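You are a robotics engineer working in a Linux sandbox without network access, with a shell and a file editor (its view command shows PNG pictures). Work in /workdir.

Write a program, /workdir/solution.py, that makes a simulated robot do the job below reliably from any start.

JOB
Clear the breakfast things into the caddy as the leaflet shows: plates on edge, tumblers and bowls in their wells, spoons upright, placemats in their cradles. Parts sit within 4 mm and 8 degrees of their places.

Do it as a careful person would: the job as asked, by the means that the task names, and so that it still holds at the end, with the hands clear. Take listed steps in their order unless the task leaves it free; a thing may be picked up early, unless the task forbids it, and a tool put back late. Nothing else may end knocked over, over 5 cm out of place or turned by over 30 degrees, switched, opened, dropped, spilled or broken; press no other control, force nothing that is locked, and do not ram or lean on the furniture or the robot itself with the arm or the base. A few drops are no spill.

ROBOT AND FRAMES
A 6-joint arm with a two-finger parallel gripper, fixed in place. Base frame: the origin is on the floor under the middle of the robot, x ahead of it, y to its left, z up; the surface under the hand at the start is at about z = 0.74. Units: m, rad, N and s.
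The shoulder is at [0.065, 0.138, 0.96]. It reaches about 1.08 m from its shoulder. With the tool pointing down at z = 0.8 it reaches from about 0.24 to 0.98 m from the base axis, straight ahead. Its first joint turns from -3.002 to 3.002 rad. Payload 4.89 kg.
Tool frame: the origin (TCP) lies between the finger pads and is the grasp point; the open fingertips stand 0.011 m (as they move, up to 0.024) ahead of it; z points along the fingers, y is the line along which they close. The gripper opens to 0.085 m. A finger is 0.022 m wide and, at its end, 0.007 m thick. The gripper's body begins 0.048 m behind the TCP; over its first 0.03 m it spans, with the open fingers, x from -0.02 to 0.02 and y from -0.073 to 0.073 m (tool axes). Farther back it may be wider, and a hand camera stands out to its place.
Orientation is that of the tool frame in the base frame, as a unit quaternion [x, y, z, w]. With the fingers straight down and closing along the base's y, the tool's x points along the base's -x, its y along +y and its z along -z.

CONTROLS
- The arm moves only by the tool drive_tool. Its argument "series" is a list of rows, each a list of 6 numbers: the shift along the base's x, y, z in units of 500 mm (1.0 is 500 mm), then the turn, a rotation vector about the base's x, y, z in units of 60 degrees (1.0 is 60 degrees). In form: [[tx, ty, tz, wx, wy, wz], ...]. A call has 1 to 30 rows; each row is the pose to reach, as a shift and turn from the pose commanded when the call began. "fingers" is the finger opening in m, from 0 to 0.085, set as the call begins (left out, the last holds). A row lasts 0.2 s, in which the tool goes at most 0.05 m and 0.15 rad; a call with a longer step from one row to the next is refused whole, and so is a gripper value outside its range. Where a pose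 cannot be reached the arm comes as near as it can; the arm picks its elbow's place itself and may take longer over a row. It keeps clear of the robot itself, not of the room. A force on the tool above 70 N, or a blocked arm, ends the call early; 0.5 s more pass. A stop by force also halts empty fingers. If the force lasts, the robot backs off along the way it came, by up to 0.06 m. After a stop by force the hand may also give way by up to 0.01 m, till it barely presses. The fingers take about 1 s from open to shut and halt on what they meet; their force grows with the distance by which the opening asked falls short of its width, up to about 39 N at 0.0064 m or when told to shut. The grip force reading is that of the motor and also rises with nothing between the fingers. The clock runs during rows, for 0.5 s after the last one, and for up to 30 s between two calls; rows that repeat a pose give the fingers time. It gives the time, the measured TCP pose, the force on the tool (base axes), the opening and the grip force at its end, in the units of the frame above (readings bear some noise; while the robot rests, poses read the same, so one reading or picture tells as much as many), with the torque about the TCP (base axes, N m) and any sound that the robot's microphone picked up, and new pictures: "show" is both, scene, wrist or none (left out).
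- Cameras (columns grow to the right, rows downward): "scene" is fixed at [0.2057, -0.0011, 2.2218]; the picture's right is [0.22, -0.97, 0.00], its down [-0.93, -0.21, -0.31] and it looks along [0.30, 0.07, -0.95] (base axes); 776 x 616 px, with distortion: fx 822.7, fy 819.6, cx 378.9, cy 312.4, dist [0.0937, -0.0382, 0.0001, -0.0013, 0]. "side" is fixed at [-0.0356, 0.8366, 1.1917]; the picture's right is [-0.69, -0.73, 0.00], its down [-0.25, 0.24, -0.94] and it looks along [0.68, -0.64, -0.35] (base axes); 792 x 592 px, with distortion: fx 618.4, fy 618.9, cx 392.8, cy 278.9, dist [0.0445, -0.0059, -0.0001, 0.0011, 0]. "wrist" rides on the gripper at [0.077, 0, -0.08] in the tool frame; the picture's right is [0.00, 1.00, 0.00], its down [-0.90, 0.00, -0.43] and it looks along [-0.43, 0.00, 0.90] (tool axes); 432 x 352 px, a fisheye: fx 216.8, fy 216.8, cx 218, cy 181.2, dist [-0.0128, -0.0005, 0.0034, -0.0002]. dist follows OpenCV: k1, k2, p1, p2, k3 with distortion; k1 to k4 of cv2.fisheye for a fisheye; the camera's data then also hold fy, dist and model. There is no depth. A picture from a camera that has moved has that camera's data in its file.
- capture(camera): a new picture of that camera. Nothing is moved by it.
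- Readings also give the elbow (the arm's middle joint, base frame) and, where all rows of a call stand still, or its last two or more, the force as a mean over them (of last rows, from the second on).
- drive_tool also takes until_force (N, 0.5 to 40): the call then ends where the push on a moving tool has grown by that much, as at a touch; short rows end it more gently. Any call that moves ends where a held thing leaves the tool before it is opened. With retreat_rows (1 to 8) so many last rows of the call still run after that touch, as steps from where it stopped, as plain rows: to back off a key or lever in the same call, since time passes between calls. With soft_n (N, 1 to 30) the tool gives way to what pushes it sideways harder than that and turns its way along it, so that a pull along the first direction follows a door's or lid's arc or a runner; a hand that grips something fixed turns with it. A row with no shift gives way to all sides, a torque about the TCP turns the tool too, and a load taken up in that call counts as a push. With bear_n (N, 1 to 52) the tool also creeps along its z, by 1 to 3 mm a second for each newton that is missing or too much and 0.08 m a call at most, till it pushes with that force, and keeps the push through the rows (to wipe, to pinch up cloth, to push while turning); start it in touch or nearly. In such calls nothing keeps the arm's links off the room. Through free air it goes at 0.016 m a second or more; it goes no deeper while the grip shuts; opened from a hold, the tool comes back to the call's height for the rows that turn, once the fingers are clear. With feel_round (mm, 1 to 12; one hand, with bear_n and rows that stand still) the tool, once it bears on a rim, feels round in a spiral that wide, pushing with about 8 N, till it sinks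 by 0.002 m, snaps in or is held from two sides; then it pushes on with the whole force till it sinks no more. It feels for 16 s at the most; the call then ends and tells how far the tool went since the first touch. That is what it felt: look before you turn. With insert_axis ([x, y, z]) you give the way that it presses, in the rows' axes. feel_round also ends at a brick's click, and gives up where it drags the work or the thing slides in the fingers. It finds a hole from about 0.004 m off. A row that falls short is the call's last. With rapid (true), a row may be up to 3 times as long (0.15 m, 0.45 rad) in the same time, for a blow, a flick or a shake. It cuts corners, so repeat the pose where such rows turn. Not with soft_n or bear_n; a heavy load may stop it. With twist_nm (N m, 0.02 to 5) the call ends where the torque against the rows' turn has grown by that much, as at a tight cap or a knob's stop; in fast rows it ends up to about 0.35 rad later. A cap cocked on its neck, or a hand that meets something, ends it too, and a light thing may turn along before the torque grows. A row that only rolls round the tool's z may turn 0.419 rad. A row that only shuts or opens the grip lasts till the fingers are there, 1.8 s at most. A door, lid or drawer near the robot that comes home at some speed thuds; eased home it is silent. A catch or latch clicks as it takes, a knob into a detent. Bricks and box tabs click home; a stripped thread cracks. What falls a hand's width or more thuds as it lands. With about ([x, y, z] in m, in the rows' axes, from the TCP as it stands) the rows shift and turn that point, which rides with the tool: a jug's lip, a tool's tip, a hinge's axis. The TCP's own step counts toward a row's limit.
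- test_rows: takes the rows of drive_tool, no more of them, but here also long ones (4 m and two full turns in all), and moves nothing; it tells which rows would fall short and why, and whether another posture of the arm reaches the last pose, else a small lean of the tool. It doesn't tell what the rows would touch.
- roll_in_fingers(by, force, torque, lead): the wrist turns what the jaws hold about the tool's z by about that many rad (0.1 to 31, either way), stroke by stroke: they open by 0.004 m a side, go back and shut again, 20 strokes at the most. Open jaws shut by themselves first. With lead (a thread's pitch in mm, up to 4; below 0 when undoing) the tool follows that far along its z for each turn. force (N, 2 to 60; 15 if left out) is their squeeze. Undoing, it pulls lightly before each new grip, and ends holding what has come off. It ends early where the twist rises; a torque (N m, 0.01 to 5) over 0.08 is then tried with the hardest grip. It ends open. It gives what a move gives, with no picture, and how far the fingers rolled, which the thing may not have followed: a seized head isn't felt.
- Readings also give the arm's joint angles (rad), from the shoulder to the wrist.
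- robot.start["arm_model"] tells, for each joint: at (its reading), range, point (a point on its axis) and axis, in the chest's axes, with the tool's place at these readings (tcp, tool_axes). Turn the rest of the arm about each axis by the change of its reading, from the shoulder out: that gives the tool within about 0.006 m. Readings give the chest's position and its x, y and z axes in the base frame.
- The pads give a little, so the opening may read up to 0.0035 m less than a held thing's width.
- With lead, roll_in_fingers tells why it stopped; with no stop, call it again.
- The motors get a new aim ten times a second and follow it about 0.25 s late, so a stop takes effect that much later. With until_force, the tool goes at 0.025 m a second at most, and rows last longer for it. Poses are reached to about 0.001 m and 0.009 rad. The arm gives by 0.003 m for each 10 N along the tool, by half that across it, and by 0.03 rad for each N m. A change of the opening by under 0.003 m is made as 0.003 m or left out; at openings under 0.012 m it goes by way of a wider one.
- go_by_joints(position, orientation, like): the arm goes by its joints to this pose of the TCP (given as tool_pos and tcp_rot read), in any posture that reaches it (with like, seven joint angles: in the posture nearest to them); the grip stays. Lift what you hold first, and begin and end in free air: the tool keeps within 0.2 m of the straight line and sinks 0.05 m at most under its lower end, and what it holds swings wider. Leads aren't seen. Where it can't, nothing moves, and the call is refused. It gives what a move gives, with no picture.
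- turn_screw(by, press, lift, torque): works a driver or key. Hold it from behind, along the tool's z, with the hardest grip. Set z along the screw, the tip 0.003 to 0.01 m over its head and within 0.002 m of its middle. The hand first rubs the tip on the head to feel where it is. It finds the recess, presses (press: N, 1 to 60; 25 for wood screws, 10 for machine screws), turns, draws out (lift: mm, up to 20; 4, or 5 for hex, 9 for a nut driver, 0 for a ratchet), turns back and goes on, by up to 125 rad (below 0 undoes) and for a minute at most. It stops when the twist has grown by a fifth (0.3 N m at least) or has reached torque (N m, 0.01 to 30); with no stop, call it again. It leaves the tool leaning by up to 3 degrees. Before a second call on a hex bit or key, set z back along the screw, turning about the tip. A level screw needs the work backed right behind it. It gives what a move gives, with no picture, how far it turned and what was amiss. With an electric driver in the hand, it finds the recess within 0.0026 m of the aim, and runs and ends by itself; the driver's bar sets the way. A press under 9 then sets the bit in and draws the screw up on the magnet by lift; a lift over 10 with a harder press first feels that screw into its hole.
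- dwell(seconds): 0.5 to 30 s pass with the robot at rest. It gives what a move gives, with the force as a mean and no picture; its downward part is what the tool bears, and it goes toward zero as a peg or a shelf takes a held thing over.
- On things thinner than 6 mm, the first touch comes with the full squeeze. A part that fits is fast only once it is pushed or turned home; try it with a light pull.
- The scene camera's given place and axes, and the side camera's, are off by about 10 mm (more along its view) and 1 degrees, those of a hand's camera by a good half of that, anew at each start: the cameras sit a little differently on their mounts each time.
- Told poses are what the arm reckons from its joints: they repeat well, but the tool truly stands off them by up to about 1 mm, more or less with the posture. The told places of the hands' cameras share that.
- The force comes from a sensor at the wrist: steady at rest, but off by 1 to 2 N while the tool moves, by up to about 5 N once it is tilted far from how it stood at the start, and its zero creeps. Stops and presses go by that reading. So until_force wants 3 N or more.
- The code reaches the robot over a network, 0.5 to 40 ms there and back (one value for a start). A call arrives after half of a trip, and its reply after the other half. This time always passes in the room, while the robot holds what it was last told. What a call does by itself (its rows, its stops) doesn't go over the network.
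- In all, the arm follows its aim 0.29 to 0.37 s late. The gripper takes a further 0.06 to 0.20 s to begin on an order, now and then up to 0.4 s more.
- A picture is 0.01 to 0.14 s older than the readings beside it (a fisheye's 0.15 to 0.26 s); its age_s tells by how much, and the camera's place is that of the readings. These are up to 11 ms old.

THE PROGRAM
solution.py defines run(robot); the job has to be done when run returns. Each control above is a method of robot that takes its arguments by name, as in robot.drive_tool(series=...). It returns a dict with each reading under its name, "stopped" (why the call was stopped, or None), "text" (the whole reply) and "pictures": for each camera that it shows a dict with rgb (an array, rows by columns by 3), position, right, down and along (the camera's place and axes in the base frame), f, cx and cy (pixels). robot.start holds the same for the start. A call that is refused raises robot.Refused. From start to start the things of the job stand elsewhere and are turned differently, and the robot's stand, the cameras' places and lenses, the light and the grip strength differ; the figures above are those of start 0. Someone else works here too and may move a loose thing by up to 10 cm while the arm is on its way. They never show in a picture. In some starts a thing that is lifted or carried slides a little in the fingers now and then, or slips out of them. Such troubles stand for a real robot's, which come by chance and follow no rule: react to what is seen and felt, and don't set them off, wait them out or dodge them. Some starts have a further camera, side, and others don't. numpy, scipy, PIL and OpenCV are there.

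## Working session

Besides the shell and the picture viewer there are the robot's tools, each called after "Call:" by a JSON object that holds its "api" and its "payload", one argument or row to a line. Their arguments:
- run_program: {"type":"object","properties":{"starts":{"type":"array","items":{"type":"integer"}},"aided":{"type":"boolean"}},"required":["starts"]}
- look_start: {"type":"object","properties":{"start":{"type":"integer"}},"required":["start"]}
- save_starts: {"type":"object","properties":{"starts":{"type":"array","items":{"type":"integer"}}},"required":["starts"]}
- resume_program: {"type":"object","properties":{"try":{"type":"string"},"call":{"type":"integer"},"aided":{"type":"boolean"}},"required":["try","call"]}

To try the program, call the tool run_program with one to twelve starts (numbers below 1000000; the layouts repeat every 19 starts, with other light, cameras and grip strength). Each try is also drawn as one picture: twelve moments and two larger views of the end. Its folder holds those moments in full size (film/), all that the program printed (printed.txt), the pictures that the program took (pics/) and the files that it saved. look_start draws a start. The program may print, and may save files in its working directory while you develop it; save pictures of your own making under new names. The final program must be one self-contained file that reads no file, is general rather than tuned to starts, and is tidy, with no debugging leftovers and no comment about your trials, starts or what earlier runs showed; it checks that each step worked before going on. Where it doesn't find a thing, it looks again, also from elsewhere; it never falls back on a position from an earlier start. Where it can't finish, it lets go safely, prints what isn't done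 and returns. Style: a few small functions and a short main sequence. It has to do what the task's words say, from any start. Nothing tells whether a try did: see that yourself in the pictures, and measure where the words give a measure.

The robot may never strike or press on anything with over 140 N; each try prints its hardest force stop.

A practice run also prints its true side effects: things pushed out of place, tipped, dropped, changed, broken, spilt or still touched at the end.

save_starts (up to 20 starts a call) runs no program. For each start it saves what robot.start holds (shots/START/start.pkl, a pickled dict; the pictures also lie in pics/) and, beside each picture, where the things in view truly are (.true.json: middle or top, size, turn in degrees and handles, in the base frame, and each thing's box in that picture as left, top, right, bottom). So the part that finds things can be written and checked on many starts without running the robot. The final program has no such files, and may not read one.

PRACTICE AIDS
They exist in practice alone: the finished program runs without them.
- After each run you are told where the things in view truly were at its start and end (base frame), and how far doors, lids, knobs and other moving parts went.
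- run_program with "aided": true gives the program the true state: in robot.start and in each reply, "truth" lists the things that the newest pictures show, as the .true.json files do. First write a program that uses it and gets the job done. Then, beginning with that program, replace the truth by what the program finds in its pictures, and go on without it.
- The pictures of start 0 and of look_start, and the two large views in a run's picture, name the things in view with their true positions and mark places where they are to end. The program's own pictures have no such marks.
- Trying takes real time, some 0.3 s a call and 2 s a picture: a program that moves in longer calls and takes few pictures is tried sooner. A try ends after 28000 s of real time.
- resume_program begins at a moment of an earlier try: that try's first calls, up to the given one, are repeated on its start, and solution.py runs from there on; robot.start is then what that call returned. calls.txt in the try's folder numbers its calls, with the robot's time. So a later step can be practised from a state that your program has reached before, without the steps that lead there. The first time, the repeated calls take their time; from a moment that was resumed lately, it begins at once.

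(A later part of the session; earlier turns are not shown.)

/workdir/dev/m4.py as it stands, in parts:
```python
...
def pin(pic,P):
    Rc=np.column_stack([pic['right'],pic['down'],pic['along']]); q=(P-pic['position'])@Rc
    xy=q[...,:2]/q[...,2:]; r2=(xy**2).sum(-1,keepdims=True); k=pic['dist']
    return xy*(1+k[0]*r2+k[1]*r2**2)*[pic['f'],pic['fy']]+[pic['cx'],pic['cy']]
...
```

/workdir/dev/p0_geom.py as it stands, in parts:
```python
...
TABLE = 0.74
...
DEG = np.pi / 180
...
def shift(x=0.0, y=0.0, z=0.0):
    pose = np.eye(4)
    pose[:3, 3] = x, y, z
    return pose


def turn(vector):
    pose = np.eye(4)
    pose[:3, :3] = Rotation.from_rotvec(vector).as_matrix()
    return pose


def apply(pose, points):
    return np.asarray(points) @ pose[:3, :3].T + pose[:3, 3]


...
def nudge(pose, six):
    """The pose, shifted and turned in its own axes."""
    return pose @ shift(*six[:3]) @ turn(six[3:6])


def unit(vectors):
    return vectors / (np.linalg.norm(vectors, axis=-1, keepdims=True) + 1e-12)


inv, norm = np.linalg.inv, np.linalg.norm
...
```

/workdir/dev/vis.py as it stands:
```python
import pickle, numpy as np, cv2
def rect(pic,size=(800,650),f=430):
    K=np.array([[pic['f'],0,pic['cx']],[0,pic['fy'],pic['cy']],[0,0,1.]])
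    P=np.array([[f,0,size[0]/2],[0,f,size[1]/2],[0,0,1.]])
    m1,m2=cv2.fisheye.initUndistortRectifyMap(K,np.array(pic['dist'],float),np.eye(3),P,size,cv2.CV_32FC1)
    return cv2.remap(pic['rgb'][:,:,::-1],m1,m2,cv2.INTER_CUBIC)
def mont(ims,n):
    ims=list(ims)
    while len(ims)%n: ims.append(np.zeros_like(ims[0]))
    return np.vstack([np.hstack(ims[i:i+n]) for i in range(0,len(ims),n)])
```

Call:
{"api": "run_program", "payload": {
  "starts": [11,12,13,15,17],
  "aided": true
}}

```text
start 11: the program ran to its end; ended at 39 s after 24 calls; force stops 0; side effects: none; picture: runs/005_start11/film.png
truly, at the start (base frame, m): clearing caddy middle [0.492, 0.082, 0.784], turned 88.0 degrees; breakfast plate middle [0.447, 0.383, 0.75], turned -91.0 degrees; steel curry bowl middle [0.864, 0.373, 0.759], turned -126.0 degrees; steel tumbler middle [0.601, 0.369, 0.782], turned -94.0 degrees; breakfast spoon middle [0.757, 0.298, 0.746], turned 95.0 degrees; rolled placemat middle [0.551, 0.54, 0.757], turned -6.0 degrees; breakfast plate middle [0.466, -0.216, 0.75], turned -6.0 degrees; steel curry bowl middle [0.634, -0.164, 0.759], turned -97.0 degrees; steel tumbler middle [0.636, -0.302, 0.782], turned -87.0 degrees; breakfast spoon middle [0.715, -0.217, 0.746], turned -88.0 degrees; rolled placemat middle [0.496, -0.421, 0.757], turned 19.0 degrees; leaflet middle [0.884, -0.047, 0.873], turned -99.0 degrees
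truly, at the end (base frame, m): clearing caddy middle [0.492, 0.082, 0.784], turned 88.0 degrees; breakfast plate middle [0.447, 0.383, 0.75], turned -91.0 degrees; steel curry bowl middle [0.864, 0.373, 0.759], turned -126.0 degrees; steel tumbler middle [0.601, 0.369, 0.782], turned -94.0 degrees; breakfast spoon middle [0.757, 0.298, 0.746], turned 95.0 degrees; rolled placemat middle [0.551, 0.54, 0.757], turned -6.0 degrees; breakfast plate middle [0.466, -0.216, 0.75], turned -6.0 degrees; steel curry bowl middle [0.634, -0.164, 0.759], turned -97.0 degrees; steel tumbler middle [0.636, -0.302, 0.782], turned -87.0 degrees; breakfast spoon middle [0.715, -0.217, 0.746], turned -88.0 degrees; rolled placemat middle [0.496, -0.421, 0.757], turned 19.0 degrees; leaflet middle [0.884, -0.047, 0.873], turned -99.0 degrees
short 0.03217726618019877 -0.16525901735750498

start 12: the program ran to its end; ended at 39 s after 24 calls; force stops 0; side effects: none; picture: runs/005_start12/film.png
truly, at the start (base frame, m): clearing caddy middle [0.731, 0.068, 0.784], turned -88.0 degrees; breakfast plate middle [0.622, 0.377, 0.75], turned -88.0 degrees; steel curry bowl middle [0.778, 0.352, 0.759], turned -85.0 degrees; steel tumbler middle [0.783, 0.451, 0.782], turned -92.0 degrees; breakfast spoon middle [0.872, 0.384, 0.746], turned 79.0 degrees; rolled placemat middle [0.729, 0.563, 0.757], turned -16.0 degrees; breakfast plate middle [0.6, -0.235, 0.75], turned 89.0 degrees; steel curry bowl middle [0.759, -0.177, 0.759], turned -77.0 degrees; steel tumbler middle [0.776, -0.28, 0.782], turned 28.0 degrees; breakfast spoon middle [0.851, -0.247, 0.746], turned -92.0 degrees; rolled placemat middle [0.71, -0.418, 0.757], turned 17.0 degrees
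truly, at the end (base frame, m): clearing caddy middle [0.731, 0.068, 0.784], turned -88.0 degrees; breakfast plate middle [0.622, 0.377, 0.75], turned -88.0 degrees; steel curry bowl middle [0.778, 0.352, 0.759], turned -85.0 degrees; steel tumbler middle [0.783, 0.451, 0.782], turned -92.0 degrees; breakfast spoon middle [0.872, 0.384, 0.746], turned 79.0 degrees; rolled placemat middle [0.729, 0.563, 0.757], turned -16.0 degrees; breakfast plate middle [0.6, -0.235, 0.75], turned 89.0 degrees; steel curry bowl middle [0.759, -0.177, 0.759], turned -77.0 degrees; steel tumbler middle [0.776, -0.28, 0.782], turned 28.0 degrees; breakfast spoon middle [0.851, -0.247, 0.746], turned -92.0 degrees; rolled placemat middle [0.71, -0.418, 0.757], turned 17.0 degrees; leaflet middle [1.023, 0.01, 0.873], turned -98.0 degrees

start 13: the program ran to its end; ended at 37 s after 24 calls; force stops 0; side effects: none; picture: runs/005_start13/film.png
truly, at the start (base frame, m): clearing caddy middle [0.758, 0.07, 0.784], turned -90.0 degrees; breakfast plate middle [0.681, 0.365, 0.75], turned -5.0 degrees; steel curry bowl middle [0.958, 0.169, 0.759], turned 167.0 degrees; steel tumbler middle [0.838, 0.352, 0.782], turned -114.0 degrees; breakfast spoon middle [0.95, 0.364, 0.746], turned 123.0 degrees; rolled placemat middle [0.831, 0.529, 0.757], turned 12.0 degrees; breakfast plate middle [0.675, -0.235, 0.75], turned -20.0 degrees; steel curry bowl middle [0.841, -0.213, 0.759], turned -91.0 degrees; steel tumbler middle [0.846, -0.325, 0.782], turned -91.0 degrees; breakfast spoon middle [0.949, -0.204, 0.746], turned -84.0 degrees; rolled placemat middle [0.769, -0.406, 0.757], turned -2.0 degrees
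truly, at the end (base frame, m): clearing caddy middle [0.758, 0.07, 0.784], turned -90.0 degrees; breakfast plate middle [0.681, 0.365, 0.75], turned -5.0 degrees; steel curry bowl middle [0.958, 0.169, 0.759], turned 167.0 degrees; steel tumbler middle [0.838, 0.352, 0.782], turned -114.0 degrees; breakfast spoon middle [0.95, 0.364, 0.746], turned 123.0 degrees; rolled placemat middle [0.831, 0.529, 0.757], turned 12.0 degrees; breakfast plate middle [0.675, -0.235, 0.75], turned -20.0 degrees; steel curry bowl middle [0.841, -0.213, 0.759], turned -91.0 degrees; steel tumbler middle [0.846, -0.325, 0.782], turned -91.0 degrees; breakfast spoon middle [0.949, -0.204, 0.746], turned -84.0 degrees; rolled placemat middle [0.769, -0.406, 0.757], turned -2.0 degrees; leaflet middle [1.1, -0.105, 0.873], turned -93.0 degrees

start 15: the program ran to its end; ended at 38 s after 24 calls; force stops 0; side effects: none; picture: runs/005_start15/film.png
truly, at the start (base frame, m): clearing caddy middle [0.707, 0.079, 0.784], turned -95.0 degrees; breakfast plate middle [0.575, 0.375, 0.75], turned -90.0 degrees; steel curry bowl middle [0.729, 0.369, 0.759], turned 46.0 degrees; steel tumbler middle [0.92, 0.229, 0.782], turned -57.0 degrees; breakfast spoon middle [0.889, 0.363, 0.746], turned 91.0 degrees; rolled placemat middle [0.648, 0.539, 0.757], turned -14.0 degrees; breakfast plate middle [0.559, -0.236, 0.75], turned 10.0 degrees; steel curry bowl middle [0.74, -0.194, 0.759], turned -90.0 degrees; steel tumbler middle [0.715, -0.296, 0.782], turned -21.0 degrees; breakfast spoon middle [0.867, -0.228, 0.746], turned -94.0 degrees; rolled placemat middle [0.612, -0.422, 0.757], turned -12.0 degrees
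truly, at the end (base frame, m): clearing caddy middle [0.707, 0.079, 0.784], turned -95.0 degrees; breakfast plate middle [0.575, 0.375, 0.75], turned -90.0 degrees; steel curry bowl middle [0.729, 0.369, 0.759], turned 46.0 degrees; steel tumbler middle [0.92, 0.229, 0.782], turned -57.0 degrees; breakfast spoon middle [0.889, 0.363, 0.746], turned 91.0 degrees; rolled placemat middle [0.648, 0.539, 0.757], turned -14.0 degrees; breakfast plate middle [0.559, -0.236, 0.75], turned 10.0 degrees; steel curry bowl middle [0.74, -0.194, 0.759], turned -90.0 degrees; steel tumbler middle [0.715, -0.296, 0.782], turned -21.0 degrees; breakfast spoon middle [0.867, -0.228, 0.746], turned -94.0 degrees; rolled placemat middle [0.612, -0.422, 0.757], turned -12.0 degrees; leaflet middle [0.999, -0.131, 0.873], turned -90.0 degrees

start 17: the program ran to its end; ended at 40 s after 23 calls; force stops 0; side effects: none; picture: runs/005_start17/film.png
truly, at the start (base frame, m): clearing caddy middle [0.626, 0.039, 0.784], turned -169.0 degrees; breakfast plate middle [0.51, 0.325, 0.75], turned -92.0 degrees; steel curry bowl middle [0.681, 0.32, 0.759], turned -85.0 degrees; steel tumbler middle [0.572, 0.549, 0.782], turned 22.0 degrees; breakfast spoon middle [0.826, 0.298, 0.746], turned 62.0 degrees; rolled placemat middle [0.575, 0.462, 0.757], turned 0.0 degrees; breakfast plate middle [0.524, -0.302, 0.75], turned -90.0 degrees; steel curry bowl middle [0.689, -0.204, 0.759], turned -91.0 degrees; steel tumbler middle [0.673, -0.349, 0.782], turned -58.0 degrees; breakfast spoon middle [0.801, -0.312, 0.746], turned -89.0 degrees; rolled placemat middle [0.591, -0.458, 0.757], turned -10.0 degrees
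truly, at the end (base frame, m): clearing caddy middle [0.626, 0.039, 0.784], turned -169.0 degrees; breakfast plate middle [0.51, 0.325, 0.75], turned -92.0 degrees; steel curry bowl middle [0.681, 0.32, 0.759], turned -85.0 degrees; steel tumbler middle [0.572, 0.549, 0.782], turned 22.0 degrees; breakfast spoon middle [0.826, 0.298, 0.746], turned 62.0 degrees; rolled placemat middle [0.575, 0.462, 0.757], turned 0.0 degrees; breakfast plate middle [0.524, -0.302, 0.75], turned -90.0 degrees; steel curry bowl middle [0.689, -0.204, 0.759], turned -91.0 degrees; steel tumbler middle [0.673, -0.349, 0.782], turned -58.0 degrees; breakfast spoon middle [0.801, -0.312, 0.746], turned -89.0 degrees; rolled placemat middle [0.591, -0.458, 0.757], turned -10.0 degrees; leaflet middle [0.945, -0.053, 0.873], turned -88.0 degrees
```

```bash
cd /workdir; python3 - <<'E'
import sys; sys.path.insert(0,'dev')
from vis import *
ims=[]
for s,js in ((3,(0,1,4,6)),(9,(2,3,4,9)),(8,(1,5,7,10))):
    L=pickle.load(open(f'runs/004_start{s}/log.pkl','rb'))['log']
    ims+=[L[j]['pic']['rgb'][:,:,::-1] for j in js]
cv2.imwrite('v/a.png',mont(ims,4))
E
```

```text
(no output)
```

View /workdir/v/a.png

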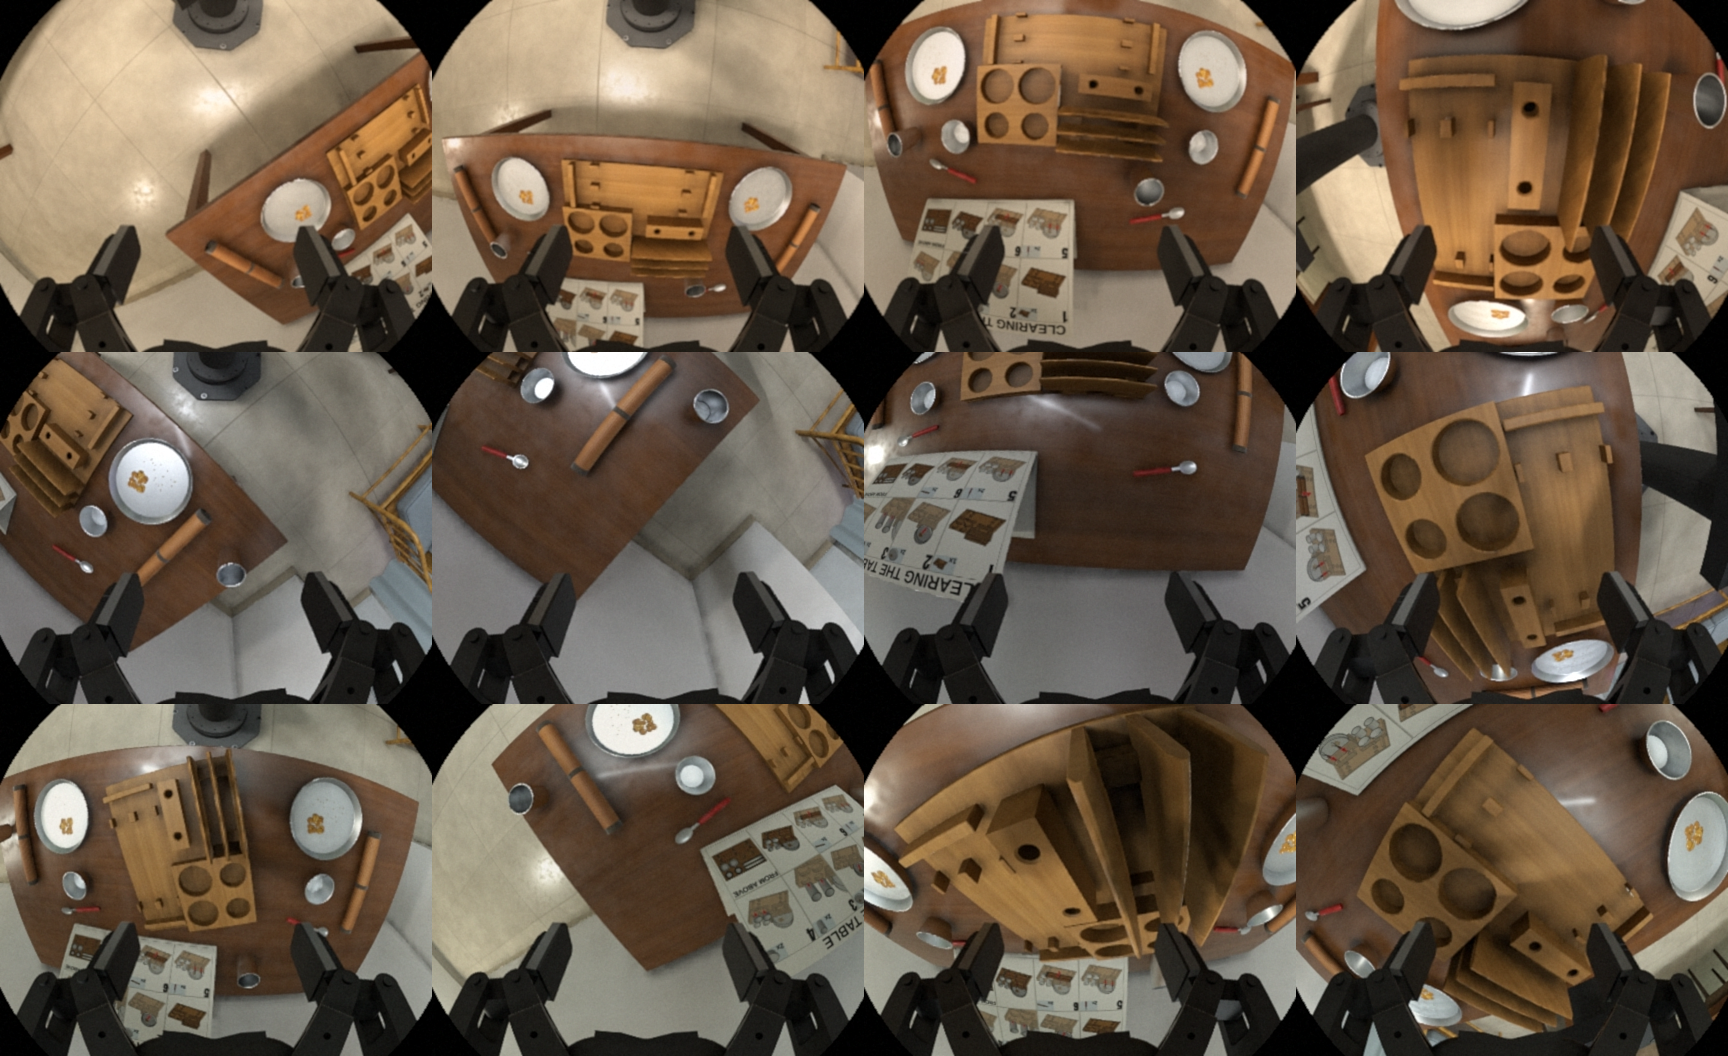

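```bash
cd /workdir; cat > dev/p2_shapes.py <<'E'
# ---------------------------------------------------------------- the things' shapes
# An outline is a table of rows: point, outward normal, tint. The tint weighs the logarithms
# of red, green and blue so that their sum is higher inside the outline than outside.

STEEL, RED, WOOD = np.array([-0.7, 0, 1.0]), np.array([1.0, -1, 0]), np.array([0, 1.3, -0.3])
CANE, PAPER = np.array([1.5, 0, -0.5]), np.array([0, 0, 1.0])


def line(start, end, normal, tint, step=0.005):
    count = max(2, int(norm(np.subtract(end, start)) / step))
    points = np.linspace(start, end, 2 * count + 1)[1::2]
    return np.hstack([points, np.tile([*normal, *tint], (count, 1))])


def oblong(x0, x1, y0, y1, z, tint, step=0.005):
    corners = [(x0, y0, z), (x1, y0, z), (x1, y1, z), (x0, y1, z), (x0, y0, z)]
    return np.vstack([line(a, b, n, tint, step) for a, b, n in zip(corners, corners[1:], (-Y, X, Y, -X))])


def oval(x, y, z, radii, tint, count=48):
    angles = np.arange(count) * 2 * np.pi / count
    rays, radii = np.c_[np.cos(angles), np.sin(angles), 0 * angles], np.r_[radii * np.ones(2), 1]
    return np.hstack([rays * radii + (x, y, z), unit(rays / radii), np.tile(tint, (count, 1))])


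def block(x0, x1, y0, y1, z0, z1, rounding=0.0):
    """A solid: middle, half sizes, and the radius of its upright corners."""
    return [(x0 + x1) / 2, (y0 + y1) / 2, (z0 + z1) / 2, (x1 - x0) / 2, (y1 - y0) / 2, (z1 - z0) / 2, rounding]


def drum(radius, z0, z1):
    return block(-radius, radius, -radius, radius, z0, z1, radius)


# The caddy's axes: x to the right and y to the back, as in the leaflet's view from above.
BOARD = 0.010
WELLS_X, HOLES_X, HOLES_Y = (0.0575, 0.1363), (-0.1245, -0.0445), 0.0071
CADDY_BLOCKS = [(-0.18, 0.18, -0.132, 0.132, 0, BOARD), (0.015, 0.1792, -0.0256, 0.1305, 0, 0.034),
                (-0.15, -0.02, -0.0096, 0.0244, 0, 0.05), (-0.1565, -0.1455, -0.131, -0.028, 0, 0.034),
                (0.1458, 0.1568, -0.131, -0.028, 0, 0.034)]
CADDY_BLOCKS += [(x - 0.0097, x + 0.0097, *ys, 0, 0.03) for x in (-0.1, 0.1003)
                 for ys in ((-0.1312, -0.1256), (-0.0857, -0.0739), (-0.0337, -0.028))]
RACK = (-0.18, 0.01, 0.0545, 0.126, 0, 0.088)

OUTLINES = {
    "caddy": np.vstack([oblong(*b[:4], b[5], WOOD) for b in CADDY_BLOCKS]
                       + [oval(x, y, 0.034, r, -WOOD) for x in WELLS_X for y, r in ((0.094, 0.0261), (0.016, 0.0342))]
                       + [oval(x, HOLES_Y, 0.05, 0.0074, -WOOD, 16) for x in HOLES_X]),
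    "leaflet": np.vstack([line((-0.21, -0.095, 0), (0.21, -0.095, 0), -Y, PAPER, 0.01)]
                         + [line((0.21 * s, -0.095 + 0.6 * z - 0.015, z), (0.21 * s, -0.095 + 0.6 * z + 0.015, z), X * s, PAPER, 0.003)
                            for s in (-1, 1) for z in (0.02, 0.05, 0.085)]),
    "plate": oval(0, 0, 0.0195, 0.09, STEEL, 96),
    "tumbler": oval(0, 0, 0.0845, 0.029, STEEL),
    "bowl": oval(0, 0, 0.0375, 0.037, STEEL),
    "spoon": np.vstack([oblong(-0.0725, 0.0115, -0.006, 0.006, 0, RED, 0.002), oval(0.0515, 0, 0, (0.021, 0.0135), STEEL, 32)]),
    "placemat": np.vstack([oblong(*xs, -0.018, 0.018, 0, CANE) for xs in ((-0.125, -0.006), (0.006, 0.125))]
                          + [oblong(*xs, -0.018, 0.018, 0, STEEL) for xs in ((-0.14, -0.125), (0.125, 0.14))]),
}
SOLIDS = {
    "caddy": [block(*b) for b in CADDY_BLOCKS + [RACK]],
    "leaflet": [block(-0.215, 0.215, -0.1 + 0.6 * z, 0.1, z, z + 0.03) for z in np.arange(0, 0.26, 0.03)],
    "plate": [drum(0.09, 0, 0.02)],
    "tumbler": [drum(0.029, 0, 0.085)],
    "bowl": [drum(0.037, 0, 0.038)],
    "spoon": [block(-0.0725, 0.03, -0.006, 0.006, -0.006, 0.006), block(0.03, 0.0725, -0.0135, 0.0135, -0.004, 0.004)],
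    "placemat": [block(-0.14, 0.14, -0.018, 0.018, -0.018, 0.018)],
}
RESTING_HEIGHT = {"spoon": 0.006, "placemat": 0.0175}
YAWS = {"caddy": np.arange(0, 360, 3), "leaflet": np.arange(-130, -49, 3),
        "spoon": np.arange(0, 360, 5), "placemat": np.arange(0, 180, 3)}


class Thing:
    def __init__(self, kind, pose):
        self.kind, self.pose = kind, pose


def distance(things, points):
    """How far each point is from the nearest of these things (below zero: inside one)."""
    nearest = np.full(points.shape[:-1], np.inf)
    for thing in things:
        solids = np.array(SOLIDS[thing.kind])
        out = np.abs(apply(inv(thing.pose), points)[..., None, :] - solids[:, :3]) - solids[:, 3:6]
        flat = out[..., :2] + solids[:, 6:]
        flat = norm(np.maximum(flat, 0), axis=-1) + np.minimum(flat.max(-1), 0) - solids[:, 6]
        apart = np.hypot(np.maximum(flat, 0), np.maximum(out[..., 2], 0)) + np.minimum(np.maximum(flat, out[..., 2]), 0)
        nearest = np.minimum(nearest, apart.min(-1))
    return nearest


E
cat > dev/p3_vision.py <<'E'
# ---------------------------------------------------------------- seeing

class View:
    """A picture of the hand camera. `mount` corrects the camera's told place."""

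    def __init__(self, picture, opening, mount):
        self.lens, self.opening, self.mount = picture, opening, mount
        self.told = shift(*picture["position"])
        self.told[:3, :3] = np.column_stack([picture["right"], picture["down"], picture["along"]])
        self.rgb = cv2.GaussianBlur(picture["rgb"].astype(np.float32), (0, 0), 0.6) + 8

    @property
    def camera(self):
        return nudge(self.told, self.mount)

    def project(self, points):
        lens, local = self.lens, apply(inv(self.camera), points)
        angle = np.arctan2(norm(local[..., :2], axis=-1), local[..., 2])[..., None]
        angle = angle * np.polyval([*lens["dist"][::-1], 1], np.minimum(angle, 1.3) ** 2)
        return unit(local[..., :2]) * angle * (lens["f"], lens["fy"]) + (lens["cx"], lens["cy"])

    def shows(self, pixels):
        """Which pixels lie in the picture and off the gripper."""
        across, row = np.abs(pixels[..., 0] - self.lens["cx"]), pixels[..., 1]
        aside = across - 930 * self.opening
        gripper = (aside > -6) & (row > 203 + 130 * self.opening + 0.5 * np.maximum(aside - 25, 0))
        inside = (across < 208) & (np.hypot(across, row - self.lens["cy"]) < 215) & (row > 4) & (row < 325)
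        return inside & ~gripper

    def colours(self, pixels):
        pixels = pixels.astype(np.float32)
        return cv2.remap(self.rgb, pixels[..., 0], pixels[..., 1], cv2.INTER_CUBIC, borderMode=cv2.BORDER_REPLICATE)


def slopes(views, grid, tint):
    """The direction in which the tint rises on a level grid of points, averaged over the views."""
    total, weights = 0, 0
    for view in views:
        pixels = view.project(grid)
        ray = view.camera[:3, 3] - grid
        weight = view.shows(pixels) * unit(ray)[..., 2] / (ray ** 2).sum(-1)
        level = cv2.GaussianBlur(np.log(np.maximum(view.colours(pixels), 4)) @ tint, (0, 0), 1.0)
        slope = np.dstack(np.gradient(level))
        total = total + weight[..., None] * slope / np.maximum(norm(slope, axis=-1, keepdims=True), 0.07)
        weights = weights + weight
    return total / np.maximum(weights, 1e-6)[..., None]


def search(views, kind, middle, reach, cell=0.003, rest=TABLE):
    """Poses near `middle` in which the kind's outline matches the views, the best first, with scores."""
    outline = OUTLINES[kind]
    half = int(norm(outline[:, :2], axis=1).max() / cell) + 2
    xs, ys = (m + cell * np.arange(-int(r / cell) - half, int(r / cell) + half + 1) for m, r in zip(middle, reach))
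    grid = np.dstack(np.meshgrid(xs, ys, [rest + RESTING_HEIGHT.get(kind, 0)], indexing="ij")).reshape(len(xs), len(ys), 3)
    layers, layer_of = np.unique(outline[:, [2, 6, 7, 8]], axis=0, return_inverse=True)
    fields = [slopes(views, grid + layer[0] * Z, layer[1:]).astype(np.float32) for layer in layers]
    yaws, scores = YAWS.get(kind, [0]), []
    for yaw in yaws:
        spin = turn(Z * yaw * DEG)
        cells = np.round(apply(spin, outline[:, :3])[:, :2] / cell).astype(int) + half
        kernels = np.zeros((len(layers), 2 * half + 1, 2 * half + 1, 2), np.float32)
        np.add.at(kernels, (layer_of.ravel(), *cells.T), -apply(spin, outline[:, 3:6])[:, :2] / len(outline))
        scores.append(sum(cv2.matchTemplate(f, k, cv2.TM_CCORR) for f, k in zip(fields, kernels)))
    best = np.max(scores, 0)
    peaks = np.argwhere(best == cv2.dilate(best, np.ones((15, 15), np.uint8)))
    peaks = sorted(map(tuple, peaks), key=lambda at: -best[at])[:12]
    return [(best[i, j], shift(*grid[i + half, j + half]) @ turn(Z * DEG * yaws[np.argmax([s[i, j] for s in scores])]))
            for i, j in peaks]


def edges(view, outline, pose, reach, screens):
    """Looks across the outline for its edges: model points, pixels found, normals, weights."""
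    points = apply(pose, outline[:, :3])
    normals = outline[:, 3:6] @ pose[:3, :3].T
    pixels = view.project(points)
    along = unit(view.project(points + 1e-4 * np.cross(pose[:3, 2], normals)) - pixels)
    across = along[:, ::-1] * (1, -1)
    across *= np.sign(((view.project(points + 1e-4 * normals) - pixels) * across).sum(1))[:, None]
    sight = points[:, None] + unit(view.camera[:3, 3] - points)[:, None] * np.arange(0.004, 0.13, 0.006)[:, None]
    visible = view.shows(pixels) & (distance(screens, sight).min(1) > -0.001)
    steps = np.arange(-reach - 1, reach + 1.01, 0.25)
    colours = np.mean([view.colours((pixels + k * along)[:, None] + steps[:, None] * across[:, None])
                       for k in (-1.5, 0, 1.5)], 0)
    level = (colours / colours.mean(1, keepdims=True) * outline[:, None, 6:]).sum(-1)
    drop, steps = level[:, :-6] - level[:, 6:], steps[3:-3]
    before, here, after = drop[:, :-2], drop[:, 1:-1], drop[:, 2:]
    merit = here * ((here >= before) & (here > after)) * np.exp(-0.5 * (steps[1:-1] / reach) ** 2)
    at = np.arange(len(points)), merit.argmax(1)
    offset = steps[1:-1][at[1]] + 0.125 * (before - after)[at] / np.minimum((before - 2 * here + after)[at], -1e-6)
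    good = visible & (merit[at] > 0.06)
    found = pixels + offset[:, None] * across
    return outline[good, :3], found[good], across[good], np.minimum(merit[at][good] / 0.25, 1), visible.sum()


def fit(views, kind, pose, leeway, screens=(), reaches=(6, 4, 2.5, 2), mount_leeway=None):
    """Draws the kind's outline onto the edges in the views. `leeway` is how far the pose may
    plausibly shift and turn, along and about its own axes. With `mount_leeway` the camera's
    mount is fitted too. Returns the pose and the share of the visible outline that matches."""
    mount, count = views[0].mount, 6 if mount_leeway is None else 12
    leeway = np.r_[leeway, mount_leeway if count == 12 else []] + 1e-9
    x = np.r_[np.zeros(6), mount][:count] / leeway

    def misses(x):
        mount[:count - 6] = (x * leeway)[6:]
        moved = nudge(pose, x * leeway)
        return np.concatenate([((view.project(apply(moved, points)) - pixels) * normals).sum(1) * weights
                               for view, (points, pixels, normals, weights, _) in zip(views, found)])

    for reach in reaches:
        found = [edges(view, OUTLINES[kind], nudge(pose, x * leeway), reach, screens) for view in views]
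        for _ in range(3):
            miss = misses(x)
            slope = np.array([misses(x + step) - miss for step in 1e-3 * np.eye(count)]) / 1e-3
            trust = slope / (1 + (miss / (reach / 4)) ** 2)
            x = x - np.linalg.solve(trust @ slope.T + np.eye(count), trust @ miss + x)
    share = (np.abs(misses(x)) < 1).sum() / max(sum(f[-1] for f in found), len(OUTLINES[kind]) / 4)
    return nudge(pose, x * leeway), share


ON_TABLE = (0.01, 0.01, 0, 0, 0, 0.1)


E
cat > dev/ld.py <<'E'
import pickle,glob,re,time,os,json
for f in ('p0_geom','p1_kin','p2_shapes','p3_vision'): exec(open(f'/workdir/dev/{f}.py').read())
np.set_printoptions(precision=2,suppress=True,linewidth=170)
KIND={'clearing caddy':'caddy','breakfast plate':'plate','steel curry bowl':'bowl','steel tumbler':'tumbler','breakfast spoon':'spoon','rolled placemat':'placemat','leaflet':'leaflet'}
def yaw(T): return np.degrees(np.arctan2(T[1,0],T[0,0]))
def draw(v,kind,pose,k=2,im=None,col=(0,255,0)):
    if im is None: im=cv2.resize((255*(v.lens['rgb'][:,:,::-1]/255)**.75).astype(np.uint8),None,fx=k,fy=k,interpolation=cv2.INTER_CUBIC)
    for u in v.project(apply(pose,OUTLINES[kind][:,:3])):
        if np.abs(u).max()<2000: cv2.circle(im,tuple(((u+.5)*k*8-4).round().astype(int)),6,col,-1,cv2.LINE_AA,3)
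    return im
def mont(ims,n):
    ims=list(ims)
    while len(ims)%n: ims.append(np.zeros_like(ims[0]))
    return np.vstack([np.hstack(ims[i:i+n]) for i in range(0,len(ims),n)])
E
cat > dev/t2.py <<'E'
exec(open('dev/ld.py').read())
import sys
LEAF={0:(.998,.002,-85),1:(.979,-.137,-86),2:(1.003,-.209,-95),3:(1.103,-.152,-85),4:(1.057,-.067,-86),5:(.931,-.026,-86),6:(1.054,-.19,-90),7:(.941,-.077,-99),8:(.891,-.156,-93),9:(.862,-.247,-91),11:(.884,-.047,-99),12:(1.023,.01,-98),13:(1.1,-.105,-93),15:(.999,-.131,-90),17:(.945,-.053,-88)}
for s in map(int,sys.argv[1:]):
    D=pickle.load(open(glob.glob(f'runs/00[45]_start{s}/log.pkl')[0],'rb')); mount=np.zeros(6); t0=time.time()
    V=[View(l['pic'],l['width'],mount) for l in D['log']]; S=V[:6]
    tr=D['truth']+[dict(name='leaflet',centre=LEAF[s][:2],yaw=LEAF[s][2])]
    def err(kind,T):
        t=min([t for t in tr if KIND[t['name']]==kind],key=lambda t:norm(T[:2,3]-t['centre'][:2]))
        return '%.1f,%.1f'%tuple((T[:2,3]-t['centre'][:2])*1000)+(',%.0fd'%((yaw(T)-t['yaw']+90)%180-90) if kind in YAWS else '')
    c=search(S,'caddy',(.7,.05),(.35,.45),cell=.004); T=c[0][1]; o=f'{s} caddy {c[0][0]:.2f}/{c[1][0]:.2f} {err("caddy",T)}'
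    ML=(.006,)*3+(.012,)*3
    for vs,re_ in ((S,(4,3)),(V,(8,6,4)),(V,(3,2,1.5))):
        T,sh=fit(vs,'caddy',T,(.01,.01,.002,0,0,.05),[Thing('caddy',T)],re_,ML)
    print(o,'->',err('caddy',T),'z %.1f'%((T[2,3]-TABLE)*1000),'%.2f'%sh,mount[:3]*1000,mount[3:]/DEG,'%.1fs'%(time.time()-t0))
    o=''
    for kind in ('leaflet','plate','tumbler','bowl','spoon','placemat'):
        c=search(S,kind,(.75,.05),(.45,.78)); n=1 if kind=='leaflet' else 2; o+=f' {kind[:4]} '+'/'.join('%.2f'%x[0] for x in c[:n+1])
        for sc,P in c[:n]:
            P,sh=fit(S,kind,P,ON_TABLE,reaches=(3,2)); o+=f' [{err(kind,P)}]'
    print(o,'%.1fs'%(time.time()-t0))
E
python3 dev/t2.py 0 3 8 9 11 12
```

```text
0 caddy 0.67/0.27 -4.0,-6.0,-1d -> 0.7,0.7,0d z -0.1 0.89 [1.78 2.42 1.43] [-0.5   0.33  0.09] 6.6s
 leaf 0.80/0.44 [-1.0,1.4,-0d] plat 1.00/0.86/0.31 [-0.6,0.8] [-1.1,-0.6] tumb 0.93/0.75/0.57 [-1.5,0.5] [-1.6,0.6] bowl 1.00/0.99/0.62 [-1.0,-0.0] [-0.4,0.6] spoo 0.93/0.93/0.70 [-0.2,1.3,0d] [-1.5,0.8,0d] plac 0.74/0.71/0.43 [3.2,0.3,-0d] [2.6,0.4,0d] 16.0s
3 caddy 0.54/0.29 1.0,2.0,1d -> 0.4,0.2,0d z 1.1 0.91 [1.3  0.52 5.51] [-0.01 -0.13  0.02] 6.6s
 leaf 0.85/0.44 [-0.2,0.2,0d] plat 0.93/0.89/0.30 [-1.1,0.0] [-0.2,-0.2] tumb 0.95/0.93/0.54 [-1.2,-0.9] [-2.2,-0.8] bowl 1.00/1.00/0.66 [0.0,0.4] [-1.0,-0.5] spoo 0.94/0.73/0.69 [-0.8,0.4,1d] [19.8,58.2,-1d] plac 0.82/0.66/0.48 [3.6,0.4,-1d] [3.1,0.3,-0d] 16.1s
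8 caddy 0.66/0.34 -3.0,-5.0,0d -> -0.3,0.0,-0d z 2.8 0.85 [1.51 5.43 1.24] [ 0.59  0.46 -0.16] 6.8s
 leaf 0.90/0.51 [-0.6,0.7,-0d] plat 0.90/0.89/0.31 [-0.5,1.5] [-0.1,-0.5] tumb 0.90/0.59/0.52 [-0.1,1.0] [-0.4,0.6] bowl 0.98/0.96/0.57 [-0.6,-0.3] [-1.4,0.3] spoo 0.93/0.90/0.69 [-0.5,-0.1,0d] [-1.4,0.9,0d] plac 0.77/0.71/0.45 [2.9,1.5,0d] [1.3,-1.3,-0d] 16.1s
9 caddy 0.50/0.23 -4.0,-4.0,0d -> -0.6,0.5,-0d z 0.2 0.91 [-3.28  3.45  8.83] [ 0.29  0.74 -0.02] 6.9s
 leaf 0.89/0.48 [-1.6,-0.6,-0d] plat 0.93/0.86/0.27 [-0.7,-0.6] [-1.4,1.0] tumb 0.82/0.80/0.51 [0.2,-1.9] [-0.3,1.2] bowl 1.00/0.99/0.67 [-0.9,-0.1] [-0.7,-0.4] spoo 0.91/0.89/0.73 [-1.7,0.1,0d] [-1.5,-1.3,0d] plac 0.81/0.77/0.43 [1.0,-0.8,-0d] [2.0,-1.1,1d] 16.4s
11 caddy 0.63/0.25 -0.0,-8.0,-1d -> 0.1,-1.0,0d z -0.2 0.89 [1.73 4.96 2.31] [ 0.18  0.79 -0.3 ] 6.6s
 leaf 0.75/0.46 [-1.4,-0.8,-0d] plat 0.93/0.90/0.29 [-0.8,-0.4] [-0.2,-1.9] tumb 0.92/0.92/0.45 [-1.5,0.3] [0.5,-1.5] bowl 1.00/1.00/0.47 [-0.7,-0.9] [-1.0,-0.8] spoo 0.93/0.88/0.70 [-0.6,-0.7,0d] [-0.8,-2.1,-0d] plac 0.78/0.73/0.41 [1.5,-0.5,0d] [-2.3,-0.8,1d] 16.4s
12 caddy 0.65/0.30 9.0,2.0,1d -> 0.9,0.3,0d z 0.4 0.92 [-1.67 -7.26 -1.72] [ 0.17  0.09 -0.18] 6.9s
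 leaf 0.82/0.44 [1.5,-1.4,0d] plat 0.96/0.88/0.31 [-0.1,-0.4] [0.1,-0.2] tumb 0.98/0.85/0.57 [0.2,0.2] [0.3,-0.4] bowl 1.00/1.00/0.64 [-0.4,0.2] [0.3,-0.6] spoo 0.95/0.90/0.74 [1.3,-0.1,1d] [1.2,-1.5,0d] plac 0.75/0.71/0.43 [4.6,-1.7,0d] [2.9,0.4,-0d] 16.4s
```

```bash
cd /workdir; cat > dev/t3.py <<'E'
exec(open('dev/ld.py').read())
x=np.load('dev/he14.npy'); mount=np.r_[x[3:6]/1000,x[6:9]/100]
L=pickle.load(open('runs/003_start14/log.pkl','rb'))
v=View(L[9]['pic'],.085,mount); k=5
U,W=np.meshgrid(np.arange(300*k)/k-150,np.arange(50*k)/k-25)
P=np.dstack([.663+U/1000,.556+W/1000,.7575+np.sqrt(np.maximum(18**2-W**2,0))/1000])
im=np.clip(v.colours(v.project(P))[:,:,::-1]*1.6,0,255).astype(np.uint8).copy()
for a in range(0,300,10): cv2.circle(im,(a*k,25*k),2,(255,255,0),-1)
v=View(L[10]['pic'],.085,mount)
U,W=np.meshgrid(np.arange(60*k)/k-30,np.arange(50*k)/k-25)
im2=np.clip(v.colours(v.project(np.dstack([.523+0*U,.556-U/1000,.7575-W/1000])))[:,:,::-1]*2,0,255).astype(np.uint8)
cv2.imwrite('v/a.png',np.hstack([im,im2]))
E
python3 dev/t3.py
```

```text
(no output)
```

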